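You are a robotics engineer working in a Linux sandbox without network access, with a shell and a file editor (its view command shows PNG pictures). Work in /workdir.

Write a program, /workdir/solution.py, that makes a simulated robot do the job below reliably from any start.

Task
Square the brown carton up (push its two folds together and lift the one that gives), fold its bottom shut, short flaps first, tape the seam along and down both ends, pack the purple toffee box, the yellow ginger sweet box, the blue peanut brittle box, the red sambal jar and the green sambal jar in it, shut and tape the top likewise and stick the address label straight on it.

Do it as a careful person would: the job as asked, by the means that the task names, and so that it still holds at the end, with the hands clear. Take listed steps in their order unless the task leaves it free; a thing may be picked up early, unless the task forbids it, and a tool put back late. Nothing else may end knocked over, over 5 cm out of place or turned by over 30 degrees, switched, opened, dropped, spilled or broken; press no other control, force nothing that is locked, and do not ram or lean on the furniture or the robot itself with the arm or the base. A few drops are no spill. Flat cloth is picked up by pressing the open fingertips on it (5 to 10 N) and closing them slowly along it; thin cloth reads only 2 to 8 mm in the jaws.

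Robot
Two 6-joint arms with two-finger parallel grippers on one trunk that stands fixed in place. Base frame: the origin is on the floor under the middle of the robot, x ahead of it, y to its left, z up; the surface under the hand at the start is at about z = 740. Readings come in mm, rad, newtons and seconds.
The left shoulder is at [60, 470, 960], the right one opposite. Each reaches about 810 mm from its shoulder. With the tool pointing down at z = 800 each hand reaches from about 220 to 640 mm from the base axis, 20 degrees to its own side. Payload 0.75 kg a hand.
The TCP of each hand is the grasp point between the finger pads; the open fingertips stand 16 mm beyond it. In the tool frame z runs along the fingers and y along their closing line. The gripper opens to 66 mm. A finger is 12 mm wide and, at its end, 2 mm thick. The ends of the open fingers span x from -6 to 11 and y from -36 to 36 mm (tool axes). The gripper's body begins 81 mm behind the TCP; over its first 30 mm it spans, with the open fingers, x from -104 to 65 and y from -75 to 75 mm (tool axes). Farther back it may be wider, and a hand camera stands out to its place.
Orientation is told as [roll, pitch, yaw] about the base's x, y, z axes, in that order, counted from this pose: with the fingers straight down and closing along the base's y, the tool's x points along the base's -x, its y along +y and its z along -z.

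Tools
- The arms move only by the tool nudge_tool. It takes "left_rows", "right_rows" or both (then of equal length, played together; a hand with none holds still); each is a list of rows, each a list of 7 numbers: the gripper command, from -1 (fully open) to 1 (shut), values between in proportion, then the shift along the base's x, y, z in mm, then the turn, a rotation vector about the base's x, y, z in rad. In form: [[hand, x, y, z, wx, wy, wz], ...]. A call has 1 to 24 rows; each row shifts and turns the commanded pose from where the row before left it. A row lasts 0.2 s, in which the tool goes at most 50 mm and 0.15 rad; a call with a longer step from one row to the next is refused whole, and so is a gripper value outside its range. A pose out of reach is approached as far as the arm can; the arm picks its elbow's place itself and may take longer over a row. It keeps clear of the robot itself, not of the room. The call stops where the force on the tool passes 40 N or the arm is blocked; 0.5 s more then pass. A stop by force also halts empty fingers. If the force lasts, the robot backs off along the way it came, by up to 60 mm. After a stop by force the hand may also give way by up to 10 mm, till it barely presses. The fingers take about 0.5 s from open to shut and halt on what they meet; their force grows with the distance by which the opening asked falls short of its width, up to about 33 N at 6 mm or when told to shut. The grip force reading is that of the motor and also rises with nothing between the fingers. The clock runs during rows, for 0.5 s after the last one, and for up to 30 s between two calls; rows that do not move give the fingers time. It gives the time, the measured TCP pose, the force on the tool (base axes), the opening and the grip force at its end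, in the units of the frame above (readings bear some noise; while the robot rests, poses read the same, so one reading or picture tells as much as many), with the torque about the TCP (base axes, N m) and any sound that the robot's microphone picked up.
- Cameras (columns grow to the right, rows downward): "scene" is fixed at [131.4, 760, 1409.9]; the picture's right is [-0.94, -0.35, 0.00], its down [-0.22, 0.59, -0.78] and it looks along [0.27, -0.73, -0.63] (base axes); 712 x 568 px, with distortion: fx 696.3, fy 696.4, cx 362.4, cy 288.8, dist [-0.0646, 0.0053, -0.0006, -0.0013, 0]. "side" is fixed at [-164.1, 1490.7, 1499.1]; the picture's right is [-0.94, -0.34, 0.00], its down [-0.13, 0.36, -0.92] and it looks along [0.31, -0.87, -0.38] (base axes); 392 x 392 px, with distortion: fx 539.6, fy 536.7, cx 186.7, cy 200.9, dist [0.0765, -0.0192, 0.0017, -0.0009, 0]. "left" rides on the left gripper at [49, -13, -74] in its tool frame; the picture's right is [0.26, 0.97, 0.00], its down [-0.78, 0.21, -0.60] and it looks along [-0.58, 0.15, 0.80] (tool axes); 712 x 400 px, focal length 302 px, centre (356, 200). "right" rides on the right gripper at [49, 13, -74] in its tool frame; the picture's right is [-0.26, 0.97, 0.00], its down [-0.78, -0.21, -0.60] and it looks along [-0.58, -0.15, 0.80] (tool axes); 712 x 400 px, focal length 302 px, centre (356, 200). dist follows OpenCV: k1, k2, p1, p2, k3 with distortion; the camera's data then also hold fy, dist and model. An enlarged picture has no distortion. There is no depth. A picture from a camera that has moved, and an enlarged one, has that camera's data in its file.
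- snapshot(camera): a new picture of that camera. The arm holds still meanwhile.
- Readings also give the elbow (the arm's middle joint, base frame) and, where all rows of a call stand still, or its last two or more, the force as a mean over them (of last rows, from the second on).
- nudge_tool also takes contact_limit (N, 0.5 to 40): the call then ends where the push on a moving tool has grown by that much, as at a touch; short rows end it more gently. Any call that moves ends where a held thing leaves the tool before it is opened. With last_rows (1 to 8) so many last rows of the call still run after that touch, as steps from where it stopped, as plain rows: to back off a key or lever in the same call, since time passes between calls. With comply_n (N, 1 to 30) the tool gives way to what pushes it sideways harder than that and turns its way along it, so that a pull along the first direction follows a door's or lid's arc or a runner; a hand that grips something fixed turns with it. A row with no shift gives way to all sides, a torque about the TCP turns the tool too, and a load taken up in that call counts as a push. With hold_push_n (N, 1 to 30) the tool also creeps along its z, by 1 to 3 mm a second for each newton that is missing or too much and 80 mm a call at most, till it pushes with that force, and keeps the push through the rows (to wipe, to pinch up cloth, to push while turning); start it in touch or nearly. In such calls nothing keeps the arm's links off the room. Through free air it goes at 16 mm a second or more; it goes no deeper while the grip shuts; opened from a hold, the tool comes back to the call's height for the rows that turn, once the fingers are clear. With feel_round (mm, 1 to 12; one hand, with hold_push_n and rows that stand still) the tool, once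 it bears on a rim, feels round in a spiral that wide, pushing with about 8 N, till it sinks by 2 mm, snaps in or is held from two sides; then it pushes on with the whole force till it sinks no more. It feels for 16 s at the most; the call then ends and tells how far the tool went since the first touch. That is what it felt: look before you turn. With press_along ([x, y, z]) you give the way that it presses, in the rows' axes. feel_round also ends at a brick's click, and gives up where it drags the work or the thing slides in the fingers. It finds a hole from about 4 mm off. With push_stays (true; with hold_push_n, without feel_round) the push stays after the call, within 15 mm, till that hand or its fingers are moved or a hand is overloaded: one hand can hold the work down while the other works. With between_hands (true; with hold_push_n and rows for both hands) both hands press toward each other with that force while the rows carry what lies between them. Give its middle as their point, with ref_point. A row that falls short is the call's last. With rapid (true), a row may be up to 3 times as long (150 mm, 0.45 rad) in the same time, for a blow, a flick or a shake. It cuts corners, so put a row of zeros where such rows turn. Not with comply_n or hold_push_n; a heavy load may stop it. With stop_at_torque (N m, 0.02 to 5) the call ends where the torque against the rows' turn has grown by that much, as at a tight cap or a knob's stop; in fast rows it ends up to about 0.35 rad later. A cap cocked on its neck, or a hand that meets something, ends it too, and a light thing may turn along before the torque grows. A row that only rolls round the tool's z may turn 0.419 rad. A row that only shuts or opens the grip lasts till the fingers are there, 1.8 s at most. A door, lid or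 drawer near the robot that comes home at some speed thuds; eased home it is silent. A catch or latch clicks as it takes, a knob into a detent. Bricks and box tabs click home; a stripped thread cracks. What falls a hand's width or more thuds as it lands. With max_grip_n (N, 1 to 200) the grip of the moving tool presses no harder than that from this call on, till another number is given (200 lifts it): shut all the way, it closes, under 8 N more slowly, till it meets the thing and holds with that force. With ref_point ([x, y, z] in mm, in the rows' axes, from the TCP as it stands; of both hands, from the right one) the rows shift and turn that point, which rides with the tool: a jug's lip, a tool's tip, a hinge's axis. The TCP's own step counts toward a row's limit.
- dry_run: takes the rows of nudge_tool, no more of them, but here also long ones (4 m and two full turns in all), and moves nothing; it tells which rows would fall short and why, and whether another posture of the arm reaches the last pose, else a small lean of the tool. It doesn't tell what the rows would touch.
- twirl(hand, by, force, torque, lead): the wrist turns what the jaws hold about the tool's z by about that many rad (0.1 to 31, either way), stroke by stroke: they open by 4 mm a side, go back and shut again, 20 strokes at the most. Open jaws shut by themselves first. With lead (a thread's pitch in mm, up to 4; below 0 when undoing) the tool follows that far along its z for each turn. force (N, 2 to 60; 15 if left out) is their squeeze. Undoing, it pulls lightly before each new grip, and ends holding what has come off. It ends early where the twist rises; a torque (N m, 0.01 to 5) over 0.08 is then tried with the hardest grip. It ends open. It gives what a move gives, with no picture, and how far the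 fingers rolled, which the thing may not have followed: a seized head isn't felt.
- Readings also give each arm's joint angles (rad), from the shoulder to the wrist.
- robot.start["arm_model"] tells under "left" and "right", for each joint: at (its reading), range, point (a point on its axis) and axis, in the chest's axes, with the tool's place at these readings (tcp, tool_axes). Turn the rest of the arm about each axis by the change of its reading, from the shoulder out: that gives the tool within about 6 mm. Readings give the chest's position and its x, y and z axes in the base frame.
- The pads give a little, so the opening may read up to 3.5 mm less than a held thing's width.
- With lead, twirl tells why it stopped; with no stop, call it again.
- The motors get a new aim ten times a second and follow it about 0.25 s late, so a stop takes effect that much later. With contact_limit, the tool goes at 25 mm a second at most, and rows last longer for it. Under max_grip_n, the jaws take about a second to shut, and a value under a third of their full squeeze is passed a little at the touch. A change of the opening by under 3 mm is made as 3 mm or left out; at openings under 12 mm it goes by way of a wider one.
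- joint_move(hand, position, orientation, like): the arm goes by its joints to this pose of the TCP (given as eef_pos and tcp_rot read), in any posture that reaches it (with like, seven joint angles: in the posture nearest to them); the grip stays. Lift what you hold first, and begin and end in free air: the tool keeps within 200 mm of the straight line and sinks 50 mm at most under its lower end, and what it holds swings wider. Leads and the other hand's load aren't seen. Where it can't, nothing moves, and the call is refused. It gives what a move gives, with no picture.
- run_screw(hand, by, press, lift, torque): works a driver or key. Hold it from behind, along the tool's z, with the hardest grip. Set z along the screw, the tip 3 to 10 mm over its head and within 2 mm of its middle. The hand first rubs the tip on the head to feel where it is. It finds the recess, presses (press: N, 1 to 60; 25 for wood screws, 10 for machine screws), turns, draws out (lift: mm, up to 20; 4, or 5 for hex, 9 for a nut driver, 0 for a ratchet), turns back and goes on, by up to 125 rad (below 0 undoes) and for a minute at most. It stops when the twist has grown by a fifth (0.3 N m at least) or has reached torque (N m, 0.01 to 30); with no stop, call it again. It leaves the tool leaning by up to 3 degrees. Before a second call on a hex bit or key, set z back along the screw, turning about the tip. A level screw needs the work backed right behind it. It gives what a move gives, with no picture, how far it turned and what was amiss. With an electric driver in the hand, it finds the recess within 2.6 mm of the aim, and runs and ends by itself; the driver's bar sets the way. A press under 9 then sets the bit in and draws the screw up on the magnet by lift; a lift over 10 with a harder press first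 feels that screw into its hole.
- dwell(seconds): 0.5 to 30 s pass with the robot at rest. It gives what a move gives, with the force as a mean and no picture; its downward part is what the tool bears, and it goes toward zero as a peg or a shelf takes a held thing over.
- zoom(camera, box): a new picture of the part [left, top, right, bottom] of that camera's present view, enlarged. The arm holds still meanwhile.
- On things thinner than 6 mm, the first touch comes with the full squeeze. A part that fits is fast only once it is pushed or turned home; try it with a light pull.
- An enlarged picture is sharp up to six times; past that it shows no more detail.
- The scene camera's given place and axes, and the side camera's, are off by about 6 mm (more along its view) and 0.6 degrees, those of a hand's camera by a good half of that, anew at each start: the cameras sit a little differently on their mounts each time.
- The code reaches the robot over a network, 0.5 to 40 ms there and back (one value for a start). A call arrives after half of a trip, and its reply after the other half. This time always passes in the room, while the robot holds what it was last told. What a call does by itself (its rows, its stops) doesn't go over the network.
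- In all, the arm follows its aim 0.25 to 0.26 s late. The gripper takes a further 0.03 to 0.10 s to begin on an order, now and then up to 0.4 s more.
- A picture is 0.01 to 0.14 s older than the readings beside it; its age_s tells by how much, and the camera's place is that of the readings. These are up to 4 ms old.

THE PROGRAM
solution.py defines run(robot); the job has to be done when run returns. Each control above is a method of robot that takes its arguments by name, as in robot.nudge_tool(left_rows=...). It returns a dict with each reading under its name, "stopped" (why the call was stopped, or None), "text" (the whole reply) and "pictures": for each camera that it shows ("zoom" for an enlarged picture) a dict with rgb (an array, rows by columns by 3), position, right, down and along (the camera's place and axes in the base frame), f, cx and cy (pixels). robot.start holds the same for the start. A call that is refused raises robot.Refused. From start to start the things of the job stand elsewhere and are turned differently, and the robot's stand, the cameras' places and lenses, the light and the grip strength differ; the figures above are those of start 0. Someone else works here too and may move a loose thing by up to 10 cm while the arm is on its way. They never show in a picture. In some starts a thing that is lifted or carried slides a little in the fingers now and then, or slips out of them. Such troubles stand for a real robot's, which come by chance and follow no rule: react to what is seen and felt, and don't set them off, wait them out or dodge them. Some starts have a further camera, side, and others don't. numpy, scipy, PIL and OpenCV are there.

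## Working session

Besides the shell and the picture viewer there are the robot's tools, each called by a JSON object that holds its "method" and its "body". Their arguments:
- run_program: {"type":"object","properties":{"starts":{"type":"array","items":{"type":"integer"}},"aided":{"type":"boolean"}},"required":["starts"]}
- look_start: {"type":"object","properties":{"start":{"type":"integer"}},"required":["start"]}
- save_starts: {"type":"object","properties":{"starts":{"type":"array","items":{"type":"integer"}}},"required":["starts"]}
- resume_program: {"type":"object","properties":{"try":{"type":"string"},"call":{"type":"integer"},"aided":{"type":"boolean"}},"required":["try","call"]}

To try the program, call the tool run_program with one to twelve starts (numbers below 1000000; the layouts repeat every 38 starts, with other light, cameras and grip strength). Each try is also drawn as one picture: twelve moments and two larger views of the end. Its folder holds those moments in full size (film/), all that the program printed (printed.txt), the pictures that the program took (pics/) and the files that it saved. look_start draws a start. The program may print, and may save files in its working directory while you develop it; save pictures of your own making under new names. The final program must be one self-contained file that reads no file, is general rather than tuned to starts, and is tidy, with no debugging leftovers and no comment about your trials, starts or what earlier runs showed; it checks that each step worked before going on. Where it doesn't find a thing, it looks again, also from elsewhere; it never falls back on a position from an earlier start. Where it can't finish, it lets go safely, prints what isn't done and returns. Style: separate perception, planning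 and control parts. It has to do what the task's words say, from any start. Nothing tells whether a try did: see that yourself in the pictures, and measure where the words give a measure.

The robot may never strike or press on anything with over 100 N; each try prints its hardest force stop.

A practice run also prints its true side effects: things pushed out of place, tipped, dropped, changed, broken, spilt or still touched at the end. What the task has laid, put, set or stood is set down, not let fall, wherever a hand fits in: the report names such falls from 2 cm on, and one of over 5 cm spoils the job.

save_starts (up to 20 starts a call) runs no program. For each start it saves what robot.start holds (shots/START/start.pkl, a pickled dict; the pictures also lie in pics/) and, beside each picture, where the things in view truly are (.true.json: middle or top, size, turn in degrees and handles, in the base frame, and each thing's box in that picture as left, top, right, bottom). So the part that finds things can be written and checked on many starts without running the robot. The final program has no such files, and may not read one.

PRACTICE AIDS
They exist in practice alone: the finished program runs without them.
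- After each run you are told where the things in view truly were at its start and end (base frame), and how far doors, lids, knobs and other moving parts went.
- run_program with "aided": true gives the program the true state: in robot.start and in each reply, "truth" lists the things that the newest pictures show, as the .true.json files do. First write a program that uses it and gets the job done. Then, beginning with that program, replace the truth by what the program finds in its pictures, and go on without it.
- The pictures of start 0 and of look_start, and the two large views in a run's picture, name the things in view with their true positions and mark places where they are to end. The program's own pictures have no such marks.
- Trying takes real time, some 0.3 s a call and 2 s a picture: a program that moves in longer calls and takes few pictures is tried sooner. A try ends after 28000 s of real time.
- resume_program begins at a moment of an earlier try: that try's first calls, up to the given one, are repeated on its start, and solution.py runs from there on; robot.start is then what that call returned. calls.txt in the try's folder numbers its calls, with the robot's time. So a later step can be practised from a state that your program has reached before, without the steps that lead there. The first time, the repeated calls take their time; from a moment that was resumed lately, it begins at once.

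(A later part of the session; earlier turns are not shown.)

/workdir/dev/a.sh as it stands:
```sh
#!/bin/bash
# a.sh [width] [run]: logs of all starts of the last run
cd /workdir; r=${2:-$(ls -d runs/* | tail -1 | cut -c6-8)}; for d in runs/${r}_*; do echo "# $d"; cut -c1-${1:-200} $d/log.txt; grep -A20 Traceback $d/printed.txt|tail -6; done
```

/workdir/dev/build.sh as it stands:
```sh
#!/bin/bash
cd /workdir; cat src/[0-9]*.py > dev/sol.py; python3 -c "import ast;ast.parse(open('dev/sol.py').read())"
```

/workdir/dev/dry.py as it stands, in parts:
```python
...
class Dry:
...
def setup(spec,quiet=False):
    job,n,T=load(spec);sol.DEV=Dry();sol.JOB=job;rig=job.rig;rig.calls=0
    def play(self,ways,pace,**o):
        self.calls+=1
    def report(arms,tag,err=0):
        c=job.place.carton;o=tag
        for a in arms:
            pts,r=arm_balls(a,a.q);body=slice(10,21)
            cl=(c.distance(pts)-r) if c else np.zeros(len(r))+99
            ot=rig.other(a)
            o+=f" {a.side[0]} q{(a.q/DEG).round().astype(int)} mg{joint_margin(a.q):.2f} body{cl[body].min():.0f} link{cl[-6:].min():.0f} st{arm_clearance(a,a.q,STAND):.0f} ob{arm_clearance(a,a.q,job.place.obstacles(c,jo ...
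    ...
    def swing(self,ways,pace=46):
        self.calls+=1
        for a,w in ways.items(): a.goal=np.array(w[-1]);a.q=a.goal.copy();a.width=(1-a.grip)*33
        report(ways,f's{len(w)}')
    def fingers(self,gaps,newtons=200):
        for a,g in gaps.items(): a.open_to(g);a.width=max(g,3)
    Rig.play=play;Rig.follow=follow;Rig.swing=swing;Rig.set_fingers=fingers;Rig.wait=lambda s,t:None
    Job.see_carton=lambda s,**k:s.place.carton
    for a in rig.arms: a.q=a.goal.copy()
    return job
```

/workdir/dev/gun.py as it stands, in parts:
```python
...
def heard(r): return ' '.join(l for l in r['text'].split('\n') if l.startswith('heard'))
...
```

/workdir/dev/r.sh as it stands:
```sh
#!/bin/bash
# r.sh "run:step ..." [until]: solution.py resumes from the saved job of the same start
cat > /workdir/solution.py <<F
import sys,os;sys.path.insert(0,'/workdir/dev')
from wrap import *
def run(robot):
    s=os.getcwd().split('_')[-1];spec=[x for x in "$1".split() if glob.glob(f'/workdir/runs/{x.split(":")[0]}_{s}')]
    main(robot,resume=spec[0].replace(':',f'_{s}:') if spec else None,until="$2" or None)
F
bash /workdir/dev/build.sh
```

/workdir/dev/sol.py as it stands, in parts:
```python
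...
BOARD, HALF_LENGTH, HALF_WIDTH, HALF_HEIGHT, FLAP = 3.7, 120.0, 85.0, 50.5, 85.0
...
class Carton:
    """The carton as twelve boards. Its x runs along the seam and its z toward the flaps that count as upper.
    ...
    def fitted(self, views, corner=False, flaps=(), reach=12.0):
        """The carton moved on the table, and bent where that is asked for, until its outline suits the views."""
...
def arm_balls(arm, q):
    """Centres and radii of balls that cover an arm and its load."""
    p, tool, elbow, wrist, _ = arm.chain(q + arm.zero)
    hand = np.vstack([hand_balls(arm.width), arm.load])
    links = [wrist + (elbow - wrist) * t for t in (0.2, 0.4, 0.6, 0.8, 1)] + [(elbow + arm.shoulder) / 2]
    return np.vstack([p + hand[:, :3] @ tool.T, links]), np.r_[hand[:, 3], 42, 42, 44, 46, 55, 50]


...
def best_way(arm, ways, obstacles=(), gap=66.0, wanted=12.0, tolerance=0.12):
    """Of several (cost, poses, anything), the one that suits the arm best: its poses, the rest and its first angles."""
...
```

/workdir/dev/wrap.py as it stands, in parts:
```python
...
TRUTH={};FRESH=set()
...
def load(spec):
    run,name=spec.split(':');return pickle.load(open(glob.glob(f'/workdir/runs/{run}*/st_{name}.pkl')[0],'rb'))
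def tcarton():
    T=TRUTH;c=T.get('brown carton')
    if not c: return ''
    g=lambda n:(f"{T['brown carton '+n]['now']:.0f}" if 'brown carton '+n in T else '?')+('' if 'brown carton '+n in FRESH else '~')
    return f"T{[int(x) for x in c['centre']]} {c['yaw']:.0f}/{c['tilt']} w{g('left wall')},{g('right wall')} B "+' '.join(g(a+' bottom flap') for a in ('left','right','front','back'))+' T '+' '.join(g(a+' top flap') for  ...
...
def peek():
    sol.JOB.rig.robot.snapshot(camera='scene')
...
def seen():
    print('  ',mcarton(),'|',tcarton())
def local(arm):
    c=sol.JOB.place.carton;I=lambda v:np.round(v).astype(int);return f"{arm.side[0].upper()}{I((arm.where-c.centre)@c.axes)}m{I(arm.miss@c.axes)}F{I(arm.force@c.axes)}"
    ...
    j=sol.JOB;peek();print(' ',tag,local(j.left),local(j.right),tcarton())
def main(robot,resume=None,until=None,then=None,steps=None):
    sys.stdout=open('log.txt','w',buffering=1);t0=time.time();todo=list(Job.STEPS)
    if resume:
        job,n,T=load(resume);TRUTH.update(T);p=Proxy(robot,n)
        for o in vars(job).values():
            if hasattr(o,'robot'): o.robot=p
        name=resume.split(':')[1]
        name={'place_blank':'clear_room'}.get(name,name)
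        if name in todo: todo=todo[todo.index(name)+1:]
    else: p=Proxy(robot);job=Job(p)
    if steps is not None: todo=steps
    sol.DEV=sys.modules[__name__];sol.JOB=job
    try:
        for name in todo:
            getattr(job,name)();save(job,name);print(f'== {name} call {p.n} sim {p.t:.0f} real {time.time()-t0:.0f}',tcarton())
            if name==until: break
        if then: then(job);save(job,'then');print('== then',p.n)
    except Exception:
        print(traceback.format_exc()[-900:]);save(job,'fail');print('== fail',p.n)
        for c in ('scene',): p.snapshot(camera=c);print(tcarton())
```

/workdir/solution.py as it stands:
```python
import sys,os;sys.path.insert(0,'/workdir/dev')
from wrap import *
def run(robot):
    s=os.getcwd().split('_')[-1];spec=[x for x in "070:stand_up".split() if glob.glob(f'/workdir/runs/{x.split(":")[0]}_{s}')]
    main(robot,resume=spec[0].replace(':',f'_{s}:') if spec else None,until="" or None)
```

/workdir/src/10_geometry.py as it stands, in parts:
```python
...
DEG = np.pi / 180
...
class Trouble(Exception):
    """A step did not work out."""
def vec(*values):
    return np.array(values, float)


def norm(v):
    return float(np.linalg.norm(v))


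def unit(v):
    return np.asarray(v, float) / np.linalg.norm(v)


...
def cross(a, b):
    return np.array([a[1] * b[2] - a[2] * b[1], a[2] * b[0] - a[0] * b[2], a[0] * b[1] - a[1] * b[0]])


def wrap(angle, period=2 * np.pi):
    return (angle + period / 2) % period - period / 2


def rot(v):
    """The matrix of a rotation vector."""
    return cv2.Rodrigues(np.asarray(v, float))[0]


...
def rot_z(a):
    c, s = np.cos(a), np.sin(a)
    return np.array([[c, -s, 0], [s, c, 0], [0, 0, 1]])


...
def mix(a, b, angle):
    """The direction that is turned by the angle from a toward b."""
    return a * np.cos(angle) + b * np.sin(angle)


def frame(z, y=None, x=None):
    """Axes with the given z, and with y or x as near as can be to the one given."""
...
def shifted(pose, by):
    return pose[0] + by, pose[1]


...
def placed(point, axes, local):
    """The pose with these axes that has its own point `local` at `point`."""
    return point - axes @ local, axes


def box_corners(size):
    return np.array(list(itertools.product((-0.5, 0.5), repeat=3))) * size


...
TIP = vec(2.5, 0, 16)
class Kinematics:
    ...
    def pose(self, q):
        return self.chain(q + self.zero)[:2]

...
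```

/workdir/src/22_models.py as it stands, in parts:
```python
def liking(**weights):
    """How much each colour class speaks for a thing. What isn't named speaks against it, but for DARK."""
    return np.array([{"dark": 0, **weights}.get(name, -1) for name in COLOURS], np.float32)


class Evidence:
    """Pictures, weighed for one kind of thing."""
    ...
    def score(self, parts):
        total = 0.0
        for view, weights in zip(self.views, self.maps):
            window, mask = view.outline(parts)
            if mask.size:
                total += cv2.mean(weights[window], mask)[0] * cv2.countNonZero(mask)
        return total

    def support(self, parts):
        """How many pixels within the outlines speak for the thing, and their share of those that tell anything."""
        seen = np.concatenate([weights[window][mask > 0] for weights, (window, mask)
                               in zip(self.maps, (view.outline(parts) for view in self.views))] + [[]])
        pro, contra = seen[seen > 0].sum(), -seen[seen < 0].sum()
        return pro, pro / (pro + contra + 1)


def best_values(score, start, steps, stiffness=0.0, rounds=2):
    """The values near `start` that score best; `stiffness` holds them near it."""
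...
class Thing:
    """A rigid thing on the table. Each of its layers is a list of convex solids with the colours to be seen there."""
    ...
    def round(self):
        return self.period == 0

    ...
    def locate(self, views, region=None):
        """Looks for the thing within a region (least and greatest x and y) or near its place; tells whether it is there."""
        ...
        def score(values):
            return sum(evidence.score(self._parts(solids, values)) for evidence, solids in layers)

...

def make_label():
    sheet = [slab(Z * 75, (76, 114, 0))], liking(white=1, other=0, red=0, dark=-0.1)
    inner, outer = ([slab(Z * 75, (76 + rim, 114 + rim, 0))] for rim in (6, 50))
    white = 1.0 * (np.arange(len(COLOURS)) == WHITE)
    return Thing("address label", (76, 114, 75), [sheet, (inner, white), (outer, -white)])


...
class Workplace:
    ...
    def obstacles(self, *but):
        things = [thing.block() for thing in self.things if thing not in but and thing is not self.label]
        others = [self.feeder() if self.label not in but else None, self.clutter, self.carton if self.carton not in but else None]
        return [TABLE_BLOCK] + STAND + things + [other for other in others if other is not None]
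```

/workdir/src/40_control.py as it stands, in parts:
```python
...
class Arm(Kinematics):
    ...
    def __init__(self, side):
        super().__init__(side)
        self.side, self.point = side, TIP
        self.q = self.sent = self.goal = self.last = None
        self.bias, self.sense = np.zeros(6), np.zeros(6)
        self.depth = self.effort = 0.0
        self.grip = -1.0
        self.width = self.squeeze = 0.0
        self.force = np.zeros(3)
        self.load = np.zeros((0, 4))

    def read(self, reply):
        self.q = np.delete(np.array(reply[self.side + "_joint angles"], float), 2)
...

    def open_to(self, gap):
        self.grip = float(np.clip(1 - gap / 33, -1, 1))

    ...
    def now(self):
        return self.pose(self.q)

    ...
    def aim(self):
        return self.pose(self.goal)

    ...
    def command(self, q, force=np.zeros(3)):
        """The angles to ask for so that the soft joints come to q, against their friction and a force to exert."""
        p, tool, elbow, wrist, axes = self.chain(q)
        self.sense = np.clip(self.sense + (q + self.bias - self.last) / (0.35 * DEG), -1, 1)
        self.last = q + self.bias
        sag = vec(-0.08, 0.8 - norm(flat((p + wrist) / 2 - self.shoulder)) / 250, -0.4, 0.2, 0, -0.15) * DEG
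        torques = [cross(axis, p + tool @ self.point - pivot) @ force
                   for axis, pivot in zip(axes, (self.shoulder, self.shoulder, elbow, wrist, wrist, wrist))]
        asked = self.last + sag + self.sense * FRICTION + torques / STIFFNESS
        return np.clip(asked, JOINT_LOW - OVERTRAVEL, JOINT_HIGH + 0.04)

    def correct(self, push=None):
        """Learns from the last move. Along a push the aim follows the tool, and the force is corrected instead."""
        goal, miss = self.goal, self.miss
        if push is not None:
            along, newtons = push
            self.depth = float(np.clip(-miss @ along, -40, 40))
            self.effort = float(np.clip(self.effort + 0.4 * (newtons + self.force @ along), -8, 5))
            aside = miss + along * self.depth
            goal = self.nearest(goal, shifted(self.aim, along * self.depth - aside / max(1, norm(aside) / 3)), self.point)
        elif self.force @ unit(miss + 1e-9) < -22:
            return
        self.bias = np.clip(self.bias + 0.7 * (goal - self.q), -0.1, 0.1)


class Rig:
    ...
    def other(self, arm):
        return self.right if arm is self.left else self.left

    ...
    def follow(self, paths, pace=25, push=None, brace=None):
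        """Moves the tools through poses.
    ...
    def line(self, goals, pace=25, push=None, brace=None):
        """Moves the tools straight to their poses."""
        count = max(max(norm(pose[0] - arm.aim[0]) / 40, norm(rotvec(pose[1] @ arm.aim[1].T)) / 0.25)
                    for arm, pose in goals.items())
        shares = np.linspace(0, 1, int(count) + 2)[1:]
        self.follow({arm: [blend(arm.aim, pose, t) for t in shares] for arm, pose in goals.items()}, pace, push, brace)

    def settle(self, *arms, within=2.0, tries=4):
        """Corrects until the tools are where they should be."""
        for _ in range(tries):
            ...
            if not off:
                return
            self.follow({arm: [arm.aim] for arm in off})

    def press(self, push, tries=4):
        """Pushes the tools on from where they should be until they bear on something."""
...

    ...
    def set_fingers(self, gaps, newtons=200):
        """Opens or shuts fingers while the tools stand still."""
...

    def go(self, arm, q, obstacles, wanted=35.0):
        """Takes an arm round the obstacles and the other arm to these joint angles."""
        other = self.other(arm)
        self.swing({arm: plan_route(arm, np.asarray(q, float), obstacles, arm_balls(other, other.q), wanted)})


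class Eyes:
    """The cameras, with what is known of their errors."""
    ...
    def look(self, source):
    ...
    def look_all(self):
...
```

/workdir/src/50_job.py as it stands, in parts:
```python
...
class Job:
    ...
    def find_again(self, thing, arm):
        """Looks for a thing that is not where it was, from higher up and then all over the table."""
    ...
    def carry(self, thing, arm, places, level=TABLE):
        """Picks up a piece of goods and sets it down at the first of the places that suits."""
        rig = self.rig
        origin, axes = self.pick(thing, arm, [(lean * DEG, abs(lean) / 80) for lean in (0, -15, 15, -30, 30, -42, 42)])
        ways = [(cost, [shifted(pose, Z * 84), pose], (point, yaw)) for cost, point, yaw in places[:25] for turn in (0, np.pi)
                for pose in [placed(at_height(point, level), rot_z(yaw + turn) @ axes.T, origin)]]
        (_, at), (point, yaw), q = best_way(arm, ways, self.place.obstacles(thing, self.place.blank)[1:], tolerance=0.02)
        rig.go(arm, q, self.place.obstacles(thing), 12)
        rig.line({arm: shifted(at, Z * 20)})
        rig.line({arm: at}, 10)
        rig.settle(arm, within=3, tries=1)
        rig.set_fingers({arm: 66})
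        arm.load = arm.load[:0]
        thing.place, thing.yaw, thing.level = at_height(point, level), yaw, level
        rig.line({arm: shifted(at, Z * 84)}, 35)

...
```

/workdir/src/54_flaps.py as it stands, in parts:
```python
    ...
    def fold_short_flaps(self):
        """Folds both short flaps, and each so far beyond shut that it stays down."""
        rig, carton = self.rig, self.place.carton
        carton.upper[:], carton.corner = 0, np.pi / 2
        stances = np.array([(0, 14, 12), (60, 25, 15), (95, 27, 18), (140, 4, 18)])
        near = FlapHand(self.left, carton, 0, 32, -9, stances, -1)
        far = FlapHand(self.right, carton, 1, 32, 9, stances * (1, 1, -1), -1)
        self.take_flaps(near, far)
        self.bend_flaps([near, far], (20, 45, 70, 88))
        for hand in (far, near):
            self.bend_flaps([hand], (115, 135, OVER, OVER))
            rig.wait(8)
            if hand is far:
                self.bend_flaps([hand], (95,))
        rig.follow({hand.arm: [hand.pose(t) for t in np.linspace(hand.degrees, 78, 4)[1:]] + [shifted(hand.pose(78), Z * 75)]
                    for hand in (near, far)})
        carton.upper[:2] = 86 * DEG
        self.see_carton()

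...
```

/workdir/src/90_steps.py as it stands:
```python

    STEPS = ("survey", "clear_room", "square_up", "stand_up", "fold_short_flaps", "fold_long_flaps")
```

```bash
cd /workdir; python3 - <<'E'
p='src/40_control.py';s=open(p).read()
s=s.replace("""        self.load = np.zeros((0, 4))

    def read""","""        self.load, self.weight = np.zeros((0, 4)), 0.0

    def read""")
s=s.replace("""        torques = [cross(axis, p + tool @ self.point - pivot) @ force
                   for axis""","""        middle = p + tool @ self.load[0, :3] if len(self.load) else p
        torques = [cross(axis, p + tool @ self.point - pivot) @ force + cross(axis, middle - pivot)[2] * self.weight
                   for axis""")
s=s.replace("""            self.effort = float(np.clip(self.effort + 0.4 * (newtons + self.force @ along), -8, 5))
""","""            if not self.weight:
                self.effort = float(np.clip(self.effort + 0.4 * (newtons + self.force @ along), -8, 5))
""")
s=s.replace("""    def open_to(self, gap):""","""    def unload(self):
        self.load, self.weight, self.point = np.zeros((0, 4)), 0.0, TIP

    def open_to(self, gap):""")
open(p,'w').write(s)

p='src/22_models.py';s=open(p).read()
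s=s.replace('''def make_label():''','''GUN_GRIP, ROLLER, ROLLER_RADIUS = vec(-44, -17, 24), vec(141, -50, 29), 12.5


def gun_seat(pitch, forward=0.0, upward=0.0):
    """The pose of the tape gun in the frame of the tool that holds its handle at this pitch."""
    axes = frame(mix(-Z, X, pitch), y=-Y).T
    return -axes @ (GUN_GRIP + (forward, 0, upward)), axes


def find_gun_seat(gun, views, tool):
    """How the gun has settled between the fingers."""
    layers = [(Evidence(views, weights), solids) for solids, weights in
              ((gun.layers[0][0], liking(red=1, orange=1, card=0, other=0)), gun.layers[1])]

    def parts(solids, values):
        place, axes = chained(tool, gun_seat(*values))
        return solids @ axes.T + place

    best = best_values(lambda v: sum(e.score(parts(solids, v)) for e, solids in layers), (45 * DEG, 0, 0), (0.08, 4, 3), 30.0, 3)
    pixels, share = layers[0][0].support(parts(layers[0][1], best))
    DEV.say('seat', best[0] / DEG, best[1:], pixels, share)
    if pixels < 5000 or share < 0.8:
        raise Trouble("the tape gun is not in the hand as it should be")
    return gun_seat(*best)


def make_label():''')
open(p,'w').write(s)

p='src/10_geometry.py';s=open(p).read()
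s=s.replace('''def box_corners(size):''','''def chained(pose, local):
    """The pose that is `local` in the frame of `pose`."""
    return pose[0] + pose[1] @ local[0], pose[1] @ local[1]


def inverse(pose):
    return -pose[1].T @ pose[0], pose[1].T


def box_corners(size):''')
open(p,'w').write(s)

open('src/32_hands.py','a').write('''
class GunHand:
    """Poses of the tool that holds the tape gun."""

    BALLS = np.array([(20, 0, 29, 45), (35, 9, 29, 56), (-110, -17, 29, 22), (-145, -17, 29, 18), (100, -25, 29, 35), (141, -50, 29, 28)])

    def __init__(self, arm, seat):
        self.seat = seat
        arm.point, arm.weight = seat[0] + seat[1] @ ROLLER, 4.6
        arm.load = np.c_[seat[0] + self.BALLS[:, :3] @ seat[1].T, self.BALLS[:, 3]]

    def lying(self, gun):
        return chained((gun.place, rot_z(gun.yaw)), inverse(self.seat))

    def rolling(self, carton, along, up, degrees):
        """The roller is over the seam's line, and the gun points down, turned by `degrees` toward the far end."""
        s = carton.axes[:, 0]
        x, y = mix(-Z, s, degrees * DEG), mix(s, Z, degrees * DEG)
        return chained(placed(carton.at(along, 0, up), np.column_stack([x, y, cross(x, y)]), ROLLER), inverse(self.seat))

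''')

open('src/56_tape.py','w').write('''
    def take_gun(self):
        """Picks up the tape gun by its handle, close to the roll."""
        rig, right, gun = self.rig, self.right, self.place.gun
        for _ in range(5):
            right.open_to(66)
            at = chained((gun.place, rot_z(gun.yaw)), inverse(gun_seat(40 * DEG)))
            above = shifted(at, Z * 60 - at[1][:, 2] * 45)
            rig.go(right, best_way(right, [(0, [above, at], None)])[2], self.place.obstacles(), 20)
            rig.settle(right, within=4, tries=1)
            before = gun.place
            if not gun.locate([self.eyes.look("right"), self.eyes.look("scene")]):
                self.find_again(gun, right)
            if norm(gun.place - before) > 20 or norm(right.aim[0] - above[0]) > 20:
                continue
            at = chained((gun.place, rot_z(gun.yaw)), inverse(gun_seat(40 * DEG)))
            rig.line({right: shifted(at, Z * 30)})
            rig.settle(right, within=2.5, tries=2)
            rig.line({right: at}, 15)
            rig.settle(right, within=2, tries=2)
            rig.set_fingers({right: 0})
            DEV.say('gun', right.width, right.miss)
            if abs(right.width - 23) < 4:
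                GunHand(right, gun_seat(46 * DEG))
                rig.line({right: shifted(at, Z * 130)}, 18)
                return
            rig.set_fingers({right: 66})
            rig.line({right: above})
        raise Trouble("the tape gun could not be picked up")

    def put_gun_back(self):
        rig, right, gun = self.rig, self.right, self.place.gun
        at = self.gun_hand.lying(gun)
        rig.go(right, best_way(right, [(0, [shifted(at, Z * 130), at], None)])[2], self.place.obstacles(gun), 20, 25)
        rig.line({right: shifted(at, Z * 25)}, 20)
        rig.settle(right, within=4, tries=1)
        rig.line({right: shifted(at, -Z * 3)}, 8)
        right.unload()
        rig.follow({right: [at]})
        rig.set_fingers({right: 66})
        rig.line({right: shifted(at, Z * 70 - at[1][:, 2] * 30)})

    def bring_gun(self):
        """Holds the gun over the far end of the carton and looks where its roller is."""
        rig, right, gun, carton = self.rig, self.right, self.place.gun, self.place.carton
        start = GunHand(right, gun_seat(46 * DEG)).rolling(carton, 175, 80, -18)
        rig.go(right, best_way(right, [(0, [start], None)])[2], self.place.obstacles(gun), 20, 25)
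        rig.settle(right, within=5, tries=1)
        views = self.eyes.look_all()
        self.gun_hand = GunHand(right, find_gun_seat(gun, views, right.now))
        self.place.carton = carton.fitted(views)
        DEV.seen()
        DEV.tp('bring')

    def lay_tape(self):
        """Rolls tape up the far wall, along the seam and down the near wall, and tears it off."""
        rig, left, right, carton, hand = self.rig, self.left, self.right, self.place.carton, self.gun_hand
        s, n = carton.axes[:, 0], carton.axes[:, 1]
        end, top = HALF_LENGTH + BOARD, HALF_HEIGHT + BOARD
        wall, over = end + ROLLER_RADIUS, top + ROLLER_RADIUS

        def roll(way, newtons, *spots):
            rig.follow({right: [hand.rolling(carton, *spot) for spot in spots]}, 8, {right: (-mix(Z, s, way * DEG), newtons)})
            DEV.tp(spots[-1])

        rig.line({right: hand.rolling(carton, wall + 18, 0, -18)}, 15)
        rig.settle(right, within=3, tries=2)
        DEV.tp('start')
        roll(90, 2.0, (wall, 0, -18))
        roll(90, 2.5, (wall, 0, -18))
        for up in (25, 50):
            roll(90, 2.5, (wall, up, -18))
        roll(55, 2.0, (wall - 2, top + 8, -14))
        roll(0, 1.5, (end + 4, over + 2, -8), (end - 12, over, -4))
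        for along in (85, 55, 25):
            roll(0, 4, (along, over, np.interp(along, (25, 110), (12, -4))))
        anchor = placed(carton.at(-45, 60, top), frame(-Z - n * 0.85 + s * 0.25, y=n), vec(2.5, 0, 16))
        rig.line({left: shifted(left.now, Z * 25)})
        DEV.tp('left off')
        left.open_to(0)
        rig.line({left: shifted(anchor, Z * 12)})
        rig.line({left: anchor}, 10)
        rig.press({left: (-Z, 12)}, 2)
        DEV.tp('left on')
        for along in (-10, -45, -80, -112):
            roll(0, 4, (along, over, np.interp(along, (-112, 25), (46, 12))))
        roll(-35, 2.5, (-end - 7, top + 10, 50))
        roll(-90, 1.5, (-wall, top, 53), (-wall, top - 12, 54))
        for up in (20, 0):
            roll(-90, 2.5, (-wall, up, 55))
        rig.heard = ""
        for along, up in ((-170, 0), (-205, 15), (-235, 45), (-250, 90)):
            rig.follow({right: [hand.rolling(carton, along, up, 50)]}, 12)
            DEV.tp(along)
            if "snap" in rig.heard:
                break
        rig.line({right: hand.rolling(carton, along, 110, 45)})
''')
p='src/40_control.py';s=open(p).read()
s=s.replace("def go(self, arm, q, obstacles, wanted=35.0):","def go(self, arm, q, obstacles, wanted=35.0, pace=46):")
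s=s.replace("arm_balls(other, other.q), wanted)})","arm_balls(other, other.q), wanted)}, pace)")
open(p,'w').write(s)
p='src/50_job.py';s=open(p).read()
s=s.replace("        arm.load = arm.load[:0]\n","        arm.unload()\n")
open(p,'w').write(s)
p='src/54_flaps.py';s=open(p).read()
s=s.replace("(95, 27, 18), (140, 4, 18)","(95, 27, 18), (148, -2, 18)")
open(p,'w').write(s)
open('src/90_steps.py','w').write('\n    STEPS = ("survey", "clear_room", "square_up", "stand_up", "fold_short_flaps", "fold_long_flaps", "take_gun", "bring_gun", "lay_tape", "put_gun_back")\n')
p='dev/wrap.py';s=open(p).read()
s=s.replace("def main(robot","""def say(*a): print('  ',*[round(float(x),2) if isinstance(x,(float,np.floating)) else x for x in a])
def true_frame():
    c=TRUTH['brown carton'];m=sol.JOB.place.carton;yaw=m.yaw+wrap(c['yaw']*DEG-m.yaw,np.pi);R=rot_z(yaw);p=vec(*c['centre'])
    return p+R[:,1]*85*np.sign((m.centre-p)@R[:,1]),R
def tp(tag):
    j=sol.JOB;peek();r=j.right;o=''
    if 'red tape gun' in FRESH:
        g=TRUTH['red tape gun'];C=vec(*g['centre']);G=r.now[1]@j.gun_hand.seat[1]
        G=rot(cross(G@unit([93.6,17,0]),unit(C-vec(*g['handles'][0]))))@G;p,R=true_frame()
        o=f"true{np.round((C+G@vec(141,-50,0)-p)@R).astype(int)}"
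    t=tcarton().split(' T ')[0]
    print(' ',np.round(tag).astype(int) if isinstance(tag,tuple) else tag,local(r),o,f'w{r.width:.0f}',local(j.left).split('m')[0],t,j.rig.heard[-12:] if 'snap' in j.rig.heard else '')
def main(robot""")
s=s.replace("        name=resume.split(':')[1]\n","        for a in job.rig.arms: a.weight=getattr(a,'weight',0.)\n        name=resume.split(':')[1]\n")
open(p,'w').write(s)
p='dev/dry.py';s=open(p).read()
s=s.replace("    for a in rig.arms: a.q=a.goal.copy()\n","    Eyes.look=lambda s,c:None;Thing.locate=lambda s,*a:True;Carton.fitted=lambda s,*a,**k:s;sol.find_gun_seat=lambda *a:gun_seat(46*DEG)\n    for a in rig.arms: a.q=a.goal.copy();a.weight=getattr(a,'weight',0.)\n")
s=s.replace("a.width=max(g,3)","a.width=max(g,job.fake)").replace("rig.calls=0\n","rig.calls=0;job.fake=3\n")
open(p,'w').write(s)
E
bash dev/r.sh "074:fold_long_flaps"; cat > dev/t4.py <<'E'
from dry import *
j=setup('074_start26:fold_long_flaps');j.fake=22
for s in "take_gun bring_gun lay_tape put_gun_back".split(): print(s);getattr(j,s)()
E
cd dev; python3 t4.py | cut -c1-150
```

```text
take_gun
s2 r q[  19    0  146 -115   12  -52] mg0.49 body122 link251 st116 ob450 apart249
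f r q[  18   18  141 -152   20  -15] mg0.35 body103 link199 st135 ob420 apart258
f r q[  18   25  140 -159   26   -8] mg0.22 body104 link187 st135 ob420 apart267
f r q[ 18  -1 140 -92  10 -77] mg0.58 body111 link251 st150 ob231 apart250 ERR2
bring_gun
s1 r q[ 10  31  45  37  77 -30] mg0.37 body242 link304 st185 ob237 apart200
lay_tape
f r q[ 12  26  69  41  62 -42] mg0.71 body166 link259 st193 ob228 apart191
f r q[ 14  24  73  41  60 -41] mg0.76 body154 link254 st196 ob233 apart174
f r q[ 14  24  73  41  60 -42] mg0.76 body154 link254 st196 ob233 apart174
f r q[ 14  23  69  40  63 -38] mg0.76 body174 link271 st196 ob237 apart168
f r q[ 14  23  64  38  67 -35] mg0.70 body196 link289 st196 ob242 apart166
f r q[ 16  21  64  34  66 -33] mg0.70 body205 link299 st200 ob249 apart164
f r q[ 25  13  72  22  57 -28] mg0.84 body204 link307 st210 ob271 apart141
f r q[ 32   9  77  13  53 -21] mg0.92 body204 link311 st214 ob290 apart107
f r q[ 41   6  81   1  50 -11] mg0.99 body205 link314 st216 ob314 apart64
f r q[ 50   5  82 -13  49   1] mg1.01 body204 link313 st217 ob333 apart22
f l q[ 64  30  69 -11  54  26] mg0.65 body79 link202 st185 ob284 apart19
f l q[ 41  39  60  43  70 -17] mg0.48 body66 link175 st168 ob243 apart60
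f l q[ 41  40  61  44  69 -19] mg0.47 body57 link166 st167 ob242 apart61
f l q[ 41  40  61  44  69 -19] mg0.47 body57 link166 st167 ob242 apart61
f r q[ 62   7  81 -31  54  15] mg1.00 body199 link305 st216 ob352 apart38
f r q[ 74  12  78 -45  61  25] mg0.94 body189 link291 st172 ob374 apart15
f r q[ 83  20  71 -55  70  29] mg0.81 body186 link283 st122 ob397 apart15
f r q[ 89  29  61 -61  78  28] mg0.64 body197 link284 st82 ob417 apart38
f r q[ 92  35  54 -64  83  27] mg0.52 body207 link281 st59 ob411 apart57
f r q[ 94  40  54 -67  84  28] mg0.48 body197 link268 st44 ob391 apart67
f r q[ 94  41  56 -68  83  32] mg0.45 body184 link257 st42 ob378 apart65
f r q[ 94  42  59 -68  81  35] mg0.44 body173 link249 st42 ob369 apart66
f r q[ 95  44  51 -64  83  33] mg0.41 body196 link260 st31 ob359 apart80
f r q[ 98  52  32 -64  90  25] mg0.14 body232 link258 st4 ob352 apart104
f r q[101  54  24 -65  91  21] mg0.00 body264 link264 st-22 ob354 apart129 ERR5
f r q[102  50  24 -66  91  19] mg0.00 body292 link284 st-37 ob366 apart124 ERR9
f r q[101  46  24 -63  91  19] mg0.00 body301 link291 st-21 ob374 apart119 ERR10
put_gun_back
s2 r q[  19   -2  142 -114   12  -54] mg0.55 body113 link255 st148 ob236 apart306
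f r q[  19   21  144 -160   32   -7] mg0.21 body108 link200 st132 ob223 apart313
f r q[  19   28  143 -163   37   -3] mg0.16 body108 link190 st130 ob223 apart321
f r q[  19   28  143 -163   37   -3] mg0.16 body108 link191 st130 ob422 apart321
f r q[  20    3  148 -144   20  -22] mg0.45 body123 link246 st114 ob442 apart310
```

```bash
cd /workdir; python3 - <<'E'
p='src/56_tape.py';s=open(p).read()
s=s.replace("above = shifted(at, Z * 60 - at[1][:, 2] * 45)","above = shifted(at, Z * 45 - at[1][:, 2] * 35)")
s=s.replace("rig.line({right: shifted(at, Z * 130)}, 18)","rig.line({right: shifted(at, Z * 75)}, 15)")
s=s.replace("[shifted(at, Z * 130), at]","[shifted(at, Z * 65), at]")
s=s.replace("shifted(at, Z * 70 - at[1][:, 2] * 30)","shifted(at, Z * 50 - at[1][:, 2] * 30)")
s=s.replace("""        for along, up in ((-170, 0), (-205, 15), (-235, 45), (-250, 90)):
            rig.follow({right: [hand.rolling(carton, along, up, 50)]}, 12)
            DEV.tp(along)
            if "snap" in rig.heard:
                break
        rig.line({right: hand.rolling(carton, along, 110, 45)})
""","""        for spot in ((-155, 0, 50), (-185, 8, 35), (-215, 25, 22), (-235, 55, 12), (-240, 110, 10)):
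            rig.follow({right: [hand.rolling(carton, *spot)]}, 12)
            DEV.tp(spot)
""")
open(p,'w').write(s)
E
bash dev/r.sh "074:fold_long_flaps"; cd dev; python3 t4.py | cut -c1-150 | tail -12
```

```text
f r q[ 94  42  59 -68  81  35] mg0.44 body173 link249 st42 ob369 apart66
f r q[ 94  41  56 -65  81  35] mg0.46 body183 link258 st42 ob367 apart71
f r q[ 91  33  59 -54  75  37] mg0.60 body194 link276 st69 ob366 apart70
f r q[ 88  27  60 -45  70  37] mg0.63 body207 link294 st92 ob354 apart73
f r q[ 84  22  60 -36  68  35] mg0.62 body226 link313 st100 ob353 apart77
f r q[ 84  25  44 -32  77  29] mg0.35 body274 link332 st117 ob374 apart86
put_gun_back
s3 r q[  19   12  144 -153   24  -15] mg0.34 body108 link219 st132 ob223 apart307
f r q[  19   21  144 -160   32   -6] mg0.21 body108 link200 st132 ob223 apart314
f r q[  19   28  143 -163   37   -3] mg0.16 body108 link190 st130 ob223 apart321
f r q[  19   28  143 -163   37   -3] mg0.16 body108 link191 st130 ob422 apart321
f r q[  20    8  148 -151   25  -15] mg0.36 body123 link235 st111 ob441 apart311
```

{"method": "resume_program", "body": {"try": "074_start26", "call": 223, "aided": true}}

```text
start 26: the program ran to its end; ended at 333 s after 47 calls; force stops 0; side effects: paket left is still touched; paket left top is still touched; paket front bottom is still touched; paket gun is still touched; picture: runs/075_start26/film.png
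truly, at the start (base frame, mm): brown carton middle [465.0, 85.0, 742.0], turned -90.0 degrees; purple toffee box middle [489.0, 298.0, 756.0], turned -166.0 degrees; brown carton inside top [420.0, 85.0, 828.0], turned -90.0 degrees; yellow ginger sweet box middle [442.0, 471.0, 755.0], turned 134.0 degrees; blue peanut brittle box middle [679.0, 365.0, 757.0], turned 179.0 degrees; red sambal jar middle [332.0, 299.0, 770.0], turned 37.0 degrees; green sambal jar middle [319.0, 446.0, 770.0], turned -176.0 degrees; address label middle [685.0, -250.0, 815.0], turned -90.0 degrees; brown carton back bottom flap middle [371.0, -85.0, 752.0], turned to 0.0 degrees (shut 90.0, open 0.0); brown carton front bottom flap middle [371.0, 85.0, 742.0], turned to 0.0 degrees (shut 90.0, open 0.0); brown carton left bottom flap middle [375.0, 120.0, 749.0], turned to 0.0 degrees (shut 90.0, open 0.0); brown carton back wall middle [465.0, -85.0, 752.0], turned to 178.0 degrees (shut 90.0, open 0.0); brown carton left wall middle [465.0, 120.0, 749.0], turned to 2.0 degrees (shut 90.0, open 0.0); brown carton back top flap middle [559.0, -85.0, 752.0], turned to 0.0 degrees (shut 90.0, open 0.0); brown carton front top flap middle [559.0, 85.0, 742.0], turned to 0.0 degrees (shut 90.0, open 0.0); brown carton left top flap middle [555.0, 120.0, 749.0], turned to 0.0 degrees (shut 90.0, open 0.0)
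truly, at the end (base frame, mm): brown carton middle [295.0, -65.0, 876.0], turned -9.0 degrees; purple toffee box middle [542.0, 531.0, 756.0], turned -90.0 degrees; brown carton inside top [309.0, 21.0, 921.0], turned -9.0 degrees; yellow ginger sweet box middle [442.0, 471.0, 755.0], turned 134.0 degrees; blue peanut brittle box middle [679.0, 365.0, 757.0], turned 179.0 degrees; red sambal jar middle [528.0, 396.0, 770.0], turned 15.0 degrees; green sambal jar middle [319.0, 446.0, 770.0], turned -176.0 degrees; address label middle [685.0, -250.0, 815.0], turned -90.0 degrees; brown carton right bottom flap middle [387.0, 9.0, 922.0], turned to 91.7 degrees (shut 90.0, open 0.0); brown carton right wall middle [430.0, 1.0, 876.0], turned to 89.3 degrees (shut 90.0, open 0.0); red tape gun middle [385.0, -82.0, 1039.0], turned -23.0 degrees; brown carton front bottom flap middle [302.0, -22.0, 927.0], turned to 90.4 degrees (shut 90.0, open 0.0); brown carton back bottom flap middle [317.0, 64.0, 927.0], turned to 90.0 degrees (shut 90.0, open 0.0); brown carton right top flap middle [430.0, 1.0, 787.0], turned to 0.4 degrees (shut 90.0, open 0.0); brown carton back wall middle [324.0, 106.0, 876.0], turned to 90.7 degrees (shut 90.0, open 0.0); brown carton left bottom flap middle [232.0, 33.0, 921.0], turned to 92.5 degrees (shut 90.0, open 0.0)
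truly, parts that move: brown carton back bottom flap turns from 90 (shut) to 0 (open) degrees: 0 at the start, -2.5 to 90.3 on the way, 90 at the end; brown carton front bottom flap turns from 90 (shut) to 0 (open) degrees: 0 at the start, -1.8 to 90.4 on the way, 90.4 at the end; brown carton left bottom flap turns from 90 (shut) to 0 (open) degrees: 0 at the start, 0 to 150.3 on the way, 92.5 at the end; brown carton back wall turns from 90 (shut) to 0 (open) degrees: 178 at the start, 87.9 to 178 on the way, 90.7 at the end; brown carton left wall turns from 90 (shut) to 0 (open) degrees: 2 at the start, 2 to 92.1 on the way, 92.1 at the end; brown carton back top flap turns from 90 (shut) to 0 (open) degrees: 0 at the start, -13.4 to 2.4 on the way, 2.3 at the end; brown carton front top flap turns from 90 (shut) to 0 (open) degrees: 0 at the start, -0.5 to 3.1 on the way, 3.1 at the end; brown carton left top flap turns from 90 (shut) to 0 (open) degrees: 0 at the start, 0 to 0.6 on the way, 0.6 at the end
```

```bash
cd /workdir; bash dev/a.sh 170
```

```text
# runs/075_start26
   gun 21.9 [-2.7  0.3 -0.7]
== take_gun call 231 sim 296 real 22 T[350, -157, 877] -38/90 w88,88~ B 91 90 90 90 T -0 0~ -0~ -2~
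   seat 36.43 [0.6 3.9] 48687.0 0.97
   M[404 -89 876] yaw-38 cor90 up[90 90 90 90] lo[0 0 0 0] sh1.00 | T[350, -157, 877] -38/90 w88,88~ B 91 90 90 90 T -0 0~ -0~ -2~
  bring R[165 -29  85]m[ 1 -1 -2]F[-5 -4 -7] true[170 -24  87] w22 L[-68   6  56] T[350, -157, 877] -38/90 w88,88~ B 91 90 90 90 
== bring_gun call 238 sim 304 real 39 T[350, -157, 877] -38/90 w88,88~ B 91 90 90 90 T -0 0~ -0~ -2~
  start R[156   0   0]m[-1  0  0]F[ 3  4 -3] true[160   6   2] w22 L[-68   6  56] T[350, -158, 877] -38/90 w88,88~ B 91 90 90 90 
  [136   0 -18] R[133   1   2]m[ 3 -1 -2]F[ 6  4 -4] true[141   9   4] w22 L[-67   6  57] T[349, -158, 877] -38/90 w88,88~ B 91 90 90 90 
  [136   0 -18] R[132   1   4]m[ 4 -1 -4]F[ 7  3 -4] true[139   9   5] w22 L[-67   6  57] T[349, -158, 877] -38/90 w88,88~ B 91 90 90 90 
  [136  25 -18] R[130  -2  25]m[6 2 0]F[ 5  0 -6] true[140   8  25] w22 L[-68   5  56] T[349, -158, 877] -38/90 w88,88~ B 91 90 90 90 
  [136  50 -18] R[128   0  50]m[9 0 0]F[ 5  0 -6] true[140   9  50] w22 L[-69   4  56] T[348, -158, 877] -38/90 w88,88~ B 91 90 90 90 
  [134  62 -14] R[122   1  61]m[13 -1  1]F[ 5  2 -1] true[132  11  61] w22 L[-69   4  56] T[348, -158, 877] -38/90 w88,88~ B 91 90 90 90 
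  [112  67  -4] R[129  -5  53]m[-17   5  14]F[ 5  4 -1] true[137   4  53] w22 L[-69   4  56] T[348, -158, 877] -38/90 w88,88~ B 91 90 90 90 
  [85 67  1] R[117 -11  42]m[-32  11  24]F[ 9  3 -3] true[138  -1  41] w23 L[-69   4  56] T[348, -158, 877] -38/90 w88,88~ B 91 90 90 90 
  [55 67  6] R[91 -8 34]m[-36   8  32]F[13  3 -3] true[141   7  36] w26 L[-74  -3  56] T[340, -162, 879] -38/90 w88,88~ B 91 90 90 90 
  [25 67 12] R[60 -8 30]m[-35   8  37]F[18  4  0] true[141  18  44] w33 L[-80 -14  55] T[325, -166, 879] -40/89 w88,88~ B 91 90 90 90 
  left off R[-1 -4 27]m[26  4 40]F[7 1 0] true[135 -37  19] w24 L[-88 -22  65] T[280, -104, 882] -27/90 w92,92 B 91 90 90 90 
  left on R[ 0 -4 26]m[25  4 40]F[ 6  3 -4] true[139  88  22] w23 L[-43  68  54] T[296, -66, 876] -9/90 w92~,90 B 91 91 90 90 
  [-10  67  21] R[-14  -8  20]m[ 4  8 47]F[14  9 -4] true[137  86  20] w24 L[-44  68  54] T[294, -65, 876] -9/90 w92~,89 B 93 92 90 90 
  [269] stopped in row 9 (right hand): the arm was blocked; the commanded pose is now the measured one heard: snap
n} sim {p.t:.0f} real {time.time()-t0:.0f}',tcarton())
    ~~~~~~~~~~~~~~~~~^^
  File "/workdir/dev/sol.py", line 1599, in lay_tape
    roll(0, 4, (along, over, np.interp(along, (-112, 25), (46, 12))))
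    ~~~~^^^^^^^^^^^^^^^^^^^^^^^^^^^^^^^^^^^^^^^^^^^^^^^^^^^^^^^^^^^^^
  File "/workdir/dev/sol.py", line 1576, in roll
    rig.follow({right: [hand.rolling(carton, *spot) for spot in spots]}, 8, {right: (-mix(Z, s, way * DEG), newtons)})
    ~~~~~~~~~~^^^^^^^^^^^^^^^^^^^^^^^^^^^^^^^^^^^^^^^^^^^^^^^^^^^^^^^^^^^^^^^^^^^^^^^^^^^^^^^^^^^^^^^^^^^^^^^^^^^^^^^^
  File "/workdir/dev/sol.py", line 1100, in follow
    self.play(ways, pace)
    ~~~~~~~~~^^^^^^^^^^^^
  File "/workdir/dev/sol.py", line 1069, in play
    raise Trouble("an arm was stopped: " + reply["stopped"])
sol.Trouble: an arm was stopped: stopped in row 9 (right hand): the arm was blocked; the commanded pose is now the measured one

== fail 269
T[295, -65, 876] -9/90 w92~,89 B 92 92 90 90 T 1~ 0 -0~ 2~
```

```bash
cd /workdir; python3 - <<'E'
p='src/56_tape.py';s=open(p).read()
s=s.replace("""        roll(0, 1.5, (end + 4, over + 2, -8), (end - 12, over, -4))
        for along in (85, 55, 25):
""","""        rig.follow({right: [hand.rolling(carton, *spot) for spot in ((end, over + 4, -8), (end - 16, over + 3, -4))]}, 8, brace={right: -s * 2})
        DEV.tp('over')
        for along in (end - 18, 85, 55, 25):
""")
s=s.replace("""        roll(-35, 2.5, (-end - 7, top + 10, 50))
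        roll(-90, 1.5, (-wall, top, 53), (-wall, top - 12, 54))
""","""        rig.follow({right: [hand.rolling(carton, *spot) for spot in ((-end, over, 48), (-wall + 4, over - 4, 51), (-wall - 2, top - 6, 54))]},
                   8, brace={right: -s * 1 - Z * 2})
        DEV.tp('round')
        roll(-90, 2.0, (-wall, top - 10, 54))
""")
open(p,'w').write(s)
p='src/22_models.py';s=open(p).read()
s=s.replace("vec(141, -50, 29), 12.5","vec(141, -50, 29), 14.0")
open(p,'w').write(s)
E
bash dev/r.sh "075:bring_gun"
```

```text
(no output)
```

{"method": "resume_program", "body": {"try": "075_start26", "call": 238, "aided": true}}

```text
start 26: the program ran to its end; ended at 370 s after 64 calls; force stops 0; side effects: paket back bottom is still touched; picture: runs/076_start26/film.png
truly, at the start (base frame, mm): brown carton middle [465.0, 85.0, 742.0], turned -90.0 degrees; purple toffee box middle [489.0, 298.0, 756.0], turned -166.0 degrees; brown carton inside top [420.0, 85.0, 828.0], turned -90.0 degrees; yellow ginger sweet box middle [442.0, 471.0, 755.0], turned 134.0 degrees; blue peanut brittle box middle [679.0, 365.0, 757.0], turned 179.0 degrees; red sambal jar middle [332.0, 299.0, 770.0], turned 37.0 degrees; green sambal jar middle [319.0, 446.0, 770.0], turned -176.0 degrees; address label middle [685.0, -250.0, 815.0], turned -90.0 degrees; brown carton back bottom flap middle [371.0, -85.0, 752.0], turned to 0.0 degrees (shut 90.0, open 0.0); brown carton front bottom flap middle [371.0, 85.0, 742.0], turned to 0.0 degrees (shut 90.0, open 0.0); brown carton left bottom flap middle [375.0, 120.0, 749.0], turned to 0.0 degrees (shut 90.0, open 0.0); brown carton back wall middle [465.0, -85.0, 752.0], turned to 178.0 degrees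 (shut 90.0, open 0.0); brown carton left wall middle [465.0, 120.0, 749.0], turned to 2.0 degrees (shut 90.0, open 0.0); brown carton back top flap middle [559.0, -85.0, 752.0], turned to 0.0 degrees (shut 90.0, open 0.0); brown carton front top flap middle [559.0, 85.0, 742.0], turned to 0.0 degrees (shut 90.0, open 0.0); brown carton left top flap middle [555.0, 120.0, 749.0], turned to 0.0 degrees (shut 90.0, open 0.0)
truly, at the end (base frame, mm): brown carton middle [352.0, -155.0, 876.0], turned -37.0 degrees; purple toffee box middle [542.0, 531.0, 756.0], turned -90.0 degrees; brown carton inside top [404.0, -85.0, 921.0], turned -37.0 degrees; yellow ginger sweet box middle [442.0, 471.0, 755.0], turned 134.0 degrees; blue peanut brittle box middle [679.0, 365.0, 757.0], turned 179.0 degrees; red sambal jar middle [528.0, 396.0, 770.0], turned 15.0 degrees; green sambal jar middle [319.0, 446.0, 770.0], turned -176.0 degrees; address label middle [685.0, -250.0, 815.0], turned -90.0 degrees; brown carton back bottom flap middle [434.0, -53.0, 927.0], turned to 90.3 degrees (shut 90.0, open 0.0); brown carton back wall middle [460.0, -19.0, 876.0], turned to 91.9 degrees (shut 90.0, open 0.0); brown carton left bottom flap middle [342.0, -41.0, 923.0], turned to 90.9 degrees (shut 90.0, open 0.0); red tape gun middle [473.0, -370.0, 769.0], turned 2.0 degrees; brown carton front bottom flap middle [378.0, -120.0, 927.0], turned to 90.2 degrees (shut 90.0, open 0.0); brown carton left wall middle [308.0, -14.0, 876.0], turned to 88.1 degrees (shut 90.0, open 0.0); brown carton right bottom flap middle [470.0, -133.0, 923.0], turned to 90.6 degrees (shut 90.0, open 0.0); brown carton back top flap middle [460.0, -19.0, 783.0], turned to 0.1 degrees (shut 90.0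, open 0.0)
truly, parts that move: brown carton back bottom flap turns from 90 (shut) to 0 (open) degrees: 0 at the start, 0 to 90.3 on the way, 90.3 at the end; brown carton front bottom flap turns from 90 (shut) to 0 (open) degrees: 0 at the start, 0 to 90.3 on the way, 90.2 at the end; brown carton left bottom flap turns from 90 (shut) to 0 (open) degrees: 0 at the start, 0 to 91 on the way, 90.9 at the end; brown carton back wall turns from 90 (shut) to 0 (open) degrees: 178 at the start, 91.9 to 178 on the way, 91.9 at the end; brown carton left wall turns from 90 (shut) to 0 (open) degrees: 2 at the start, 2 to 88.2 on the way, 88.1 at the end; brown carton back top flap turns from 90 (shut) to 0 (open) degrees: 0 at the start, -1.6 to 0.1 on the way, 0.1 at the end; brown carton front top flap turns from 90 (shut) to 0 (open) degrees: 0 at the start, 0 to 0 on the way, 0 at the end; brown carton left top flap turns from 90 (shut) to 0 (open) degrees: 0 at the start, 0 to 0 on the way, -0 at the end
```

```bash
cd /workdir; bash dev/a.sh 150
```

```text
# runs/076_start26
  start R[157  -2  -3]m[-2  2  3]F[ 1  2 -5] true[163   4   0] w22 L[-68   6  56] T[350, -158, 877] -38/90 w88,88~ B 91 90 90 90 
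  [138   0 -18] R[134   1   4]m[ 4 -1 -4]F[ 5  3 -5] true[141   8   4] w22 L[-67   6  57] T[349, -158, 877] -38/90 w88,88~ B 91 90 90 90 
  [138   0 -18] R[132   1   5]m[ 6 -1 -5]F[ 6  3 -4] true[139   8   6] w22 L[-67   6  57] T[349, -158, 877] -38/90 w88,88~ B 91 90 90 90 
  [138  25 -18] R[130  -1  25]m[8 1 0]F[ 5  0 -6] true[139   6  26] w22 L[-68   5  57] T[349, -158, 877] -38/90 w88,88~ B 91 90 90 90 
  [138  50 -18] R[129  -1  52]m[ 9  1 -2]F[ 5  0 -5] true[137   7  52] w22 L[-68   5  56] T[349, -158, 877] -38/90 w88,88~ B 91 90 90 90 
  [136  62 -14] R[122   2  62]m[14 -2  0]F[ 5  3 -2] true[132   9  62] w22 L[-68   5  56] T[349, -158, 877] -38/90 w88,88~ B 91 90 90 90 
  over R[92  3 72]m[15 -3 -1]F[ 2  4 -4] true[99 10 73] w22 L[-68   5  56] T[349, -158, 877] -38/90 w88,88~ B 91 90 90 90 
  [106  68  -3] R[122  -9  61]m[-16   9   7]F[ 2  3 -2] true[128   0  63] w22 L[-68   5  57] T[348, -158, 876] -38/90 w88,88~ B 91 90 90 90 
  [85 68  1] R[125  -8  56]m[-40   8  12]F[6 1 1] true[134  -1  58] w22 L[-68   5  56] T[348, -158, 876] -38/90 w88,88~ B 91 90 90 90 
  [55 68  6] R[42  4 62]m[13 -4  6]F[2 3 4] true[45 -3 65] w22 L[-68   5  56] T[348, -158, 876] -38/90 w88,88~ B 91 91 90 90 
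  [25 68 12] R[18  0 62]m[7 0 7]F[2 2 3] true[20 -6 65] w22 L[-69   4  56] T[348, -159, 876] -38/90 w88,88~ B 91 91 90 90 
  left off R[15  0 62]m[10  0  6]F[1 3 2] true[21 -9 65] w22 L[-77 -11  69] T[349, -156, 876] -37/90 w88,88~ B 91 91 90 90 
  left on R[15  0 63]m[10  0  6]F[1 2 2] true[ 20 -11  65] w22 L[-45  61  54] T[350, -155, 876] -37/90 w88,88~ B 91 91 90 90 
  [-10  68  21] R[-16  -3  63]m[7 3 6]F[0 1 1] true[-11 -13  65] w22 L[-45  62  54] T[350, -155, 876] -37/90 w88,88~ B 91 91 90 90 
  [-45  68  29] R[-48  -2  63]m[3 2 5]F[ 2 -2  0] true[-46 -12  65] w22 L[-45  62  54] T[351, -154, 876] -37/90 w88,88~ B 91 91 90 90 d: snap, rip
  [-80  68  38] R[-81  -2  64]m[1 2 5]F[ 2 -1  0] true[-79 -11  65] w22 L[-45  62  54] T[351, -154, 876] -37/90 w88,88~ B 91 91 90 90 ipheard: rip
  [-112   68   46] R[-115   -2   64]m[3 2 4]F[ 2 -2  1] true[-111  -12   65] w22 L[-45  61  54] T[351, -154, 876] -37/90 w88,88~ B 91 91 90 90 ipheard
  round R[-151   -1   44]m[11  1  4]F[ 2 -1 -5] true[-147   -9   46] w22 L[-45  61  54] T[351, -154, 876] -37/90 w88,88~ B 91 91 90 90 ipheard: rip
  [-138   44   54] R[-131    3   59]m[ -7  -3 -15]F[-5  1  0] true[-128   -6   58] w22 L[-45  61  54] T[351, -154, 876] -37/90 w88,88~ B 91 91 90 90 i
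  [-138   20   55] R[-132   13   56]m[ -5 -13 -36]F[-12   4  10] true[-127   -4   58] w22 L[-45  61  54] T[351, -154, 876] -37/90 w88,88~ B 91 91 90 9
  [-138    0   55] R[-123   -9  -13]m[-15   9  13]F[-4 -1 -2] true[-135  -29  -19] w23 L[-45  62  55] T[352, -155, 876] -37/90 w88,88~ B 91 91 90 90 i
  [-155    0   50] R[-147   -6  -19]m[-8  6 19]F[-1  0 -6] true[-161  -26  -25] w23 L[-45  62  55] T[352, -155, 876] -37/90 w88,88~ B 91 91 90 90 
  [-185    8   35] R[-183   -1    1]m[-2  1  7]F[ 0  1 -5] true[-195  -19    0] w23 L[-45  62  55] T[352, -155, 876] -37/90 w88,88~ B 91 91 90 90 
  [289]  heard: snap
  [-215   25   22] R[-215   -2   23]m[0 2 2]F[ 0  1 -6] true[-226  -17   26] w23 L[-45  62  55] T[352, -155, 876] -37/90 w88,88~ B 91 91 90 90 heard: 
  [-235   55   12] R[-235   -1   54]m[0 1 1]F[-1  1 -6] true[-240  -12   59] w22 L[-45  62  55] T[352, -155, 876] -37/90 w88,88~ B 91 91 90 90 heard: 
  [-240  110   10] R[-241    0  113]m[ 1  0 -3]F[ 0 -1 -6] true[-245  -10  118] w22 L[-45  62  54] T[352, -155, 876] -37/90 w88,88~ B 91 91 90 90 hear
== lay_tape call 294 sim 352 real 110 T[352, -155, 876] -37/90 w88,88~ B 91 91 90 90 T -0~ 0~ -0~ 0
== put_gun_back call 302 sim 370 real 142 T[352, -155, 876] -37/90 w88,88~ B 91 91 90 90 T -0~ 0~ -0~ 0
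```

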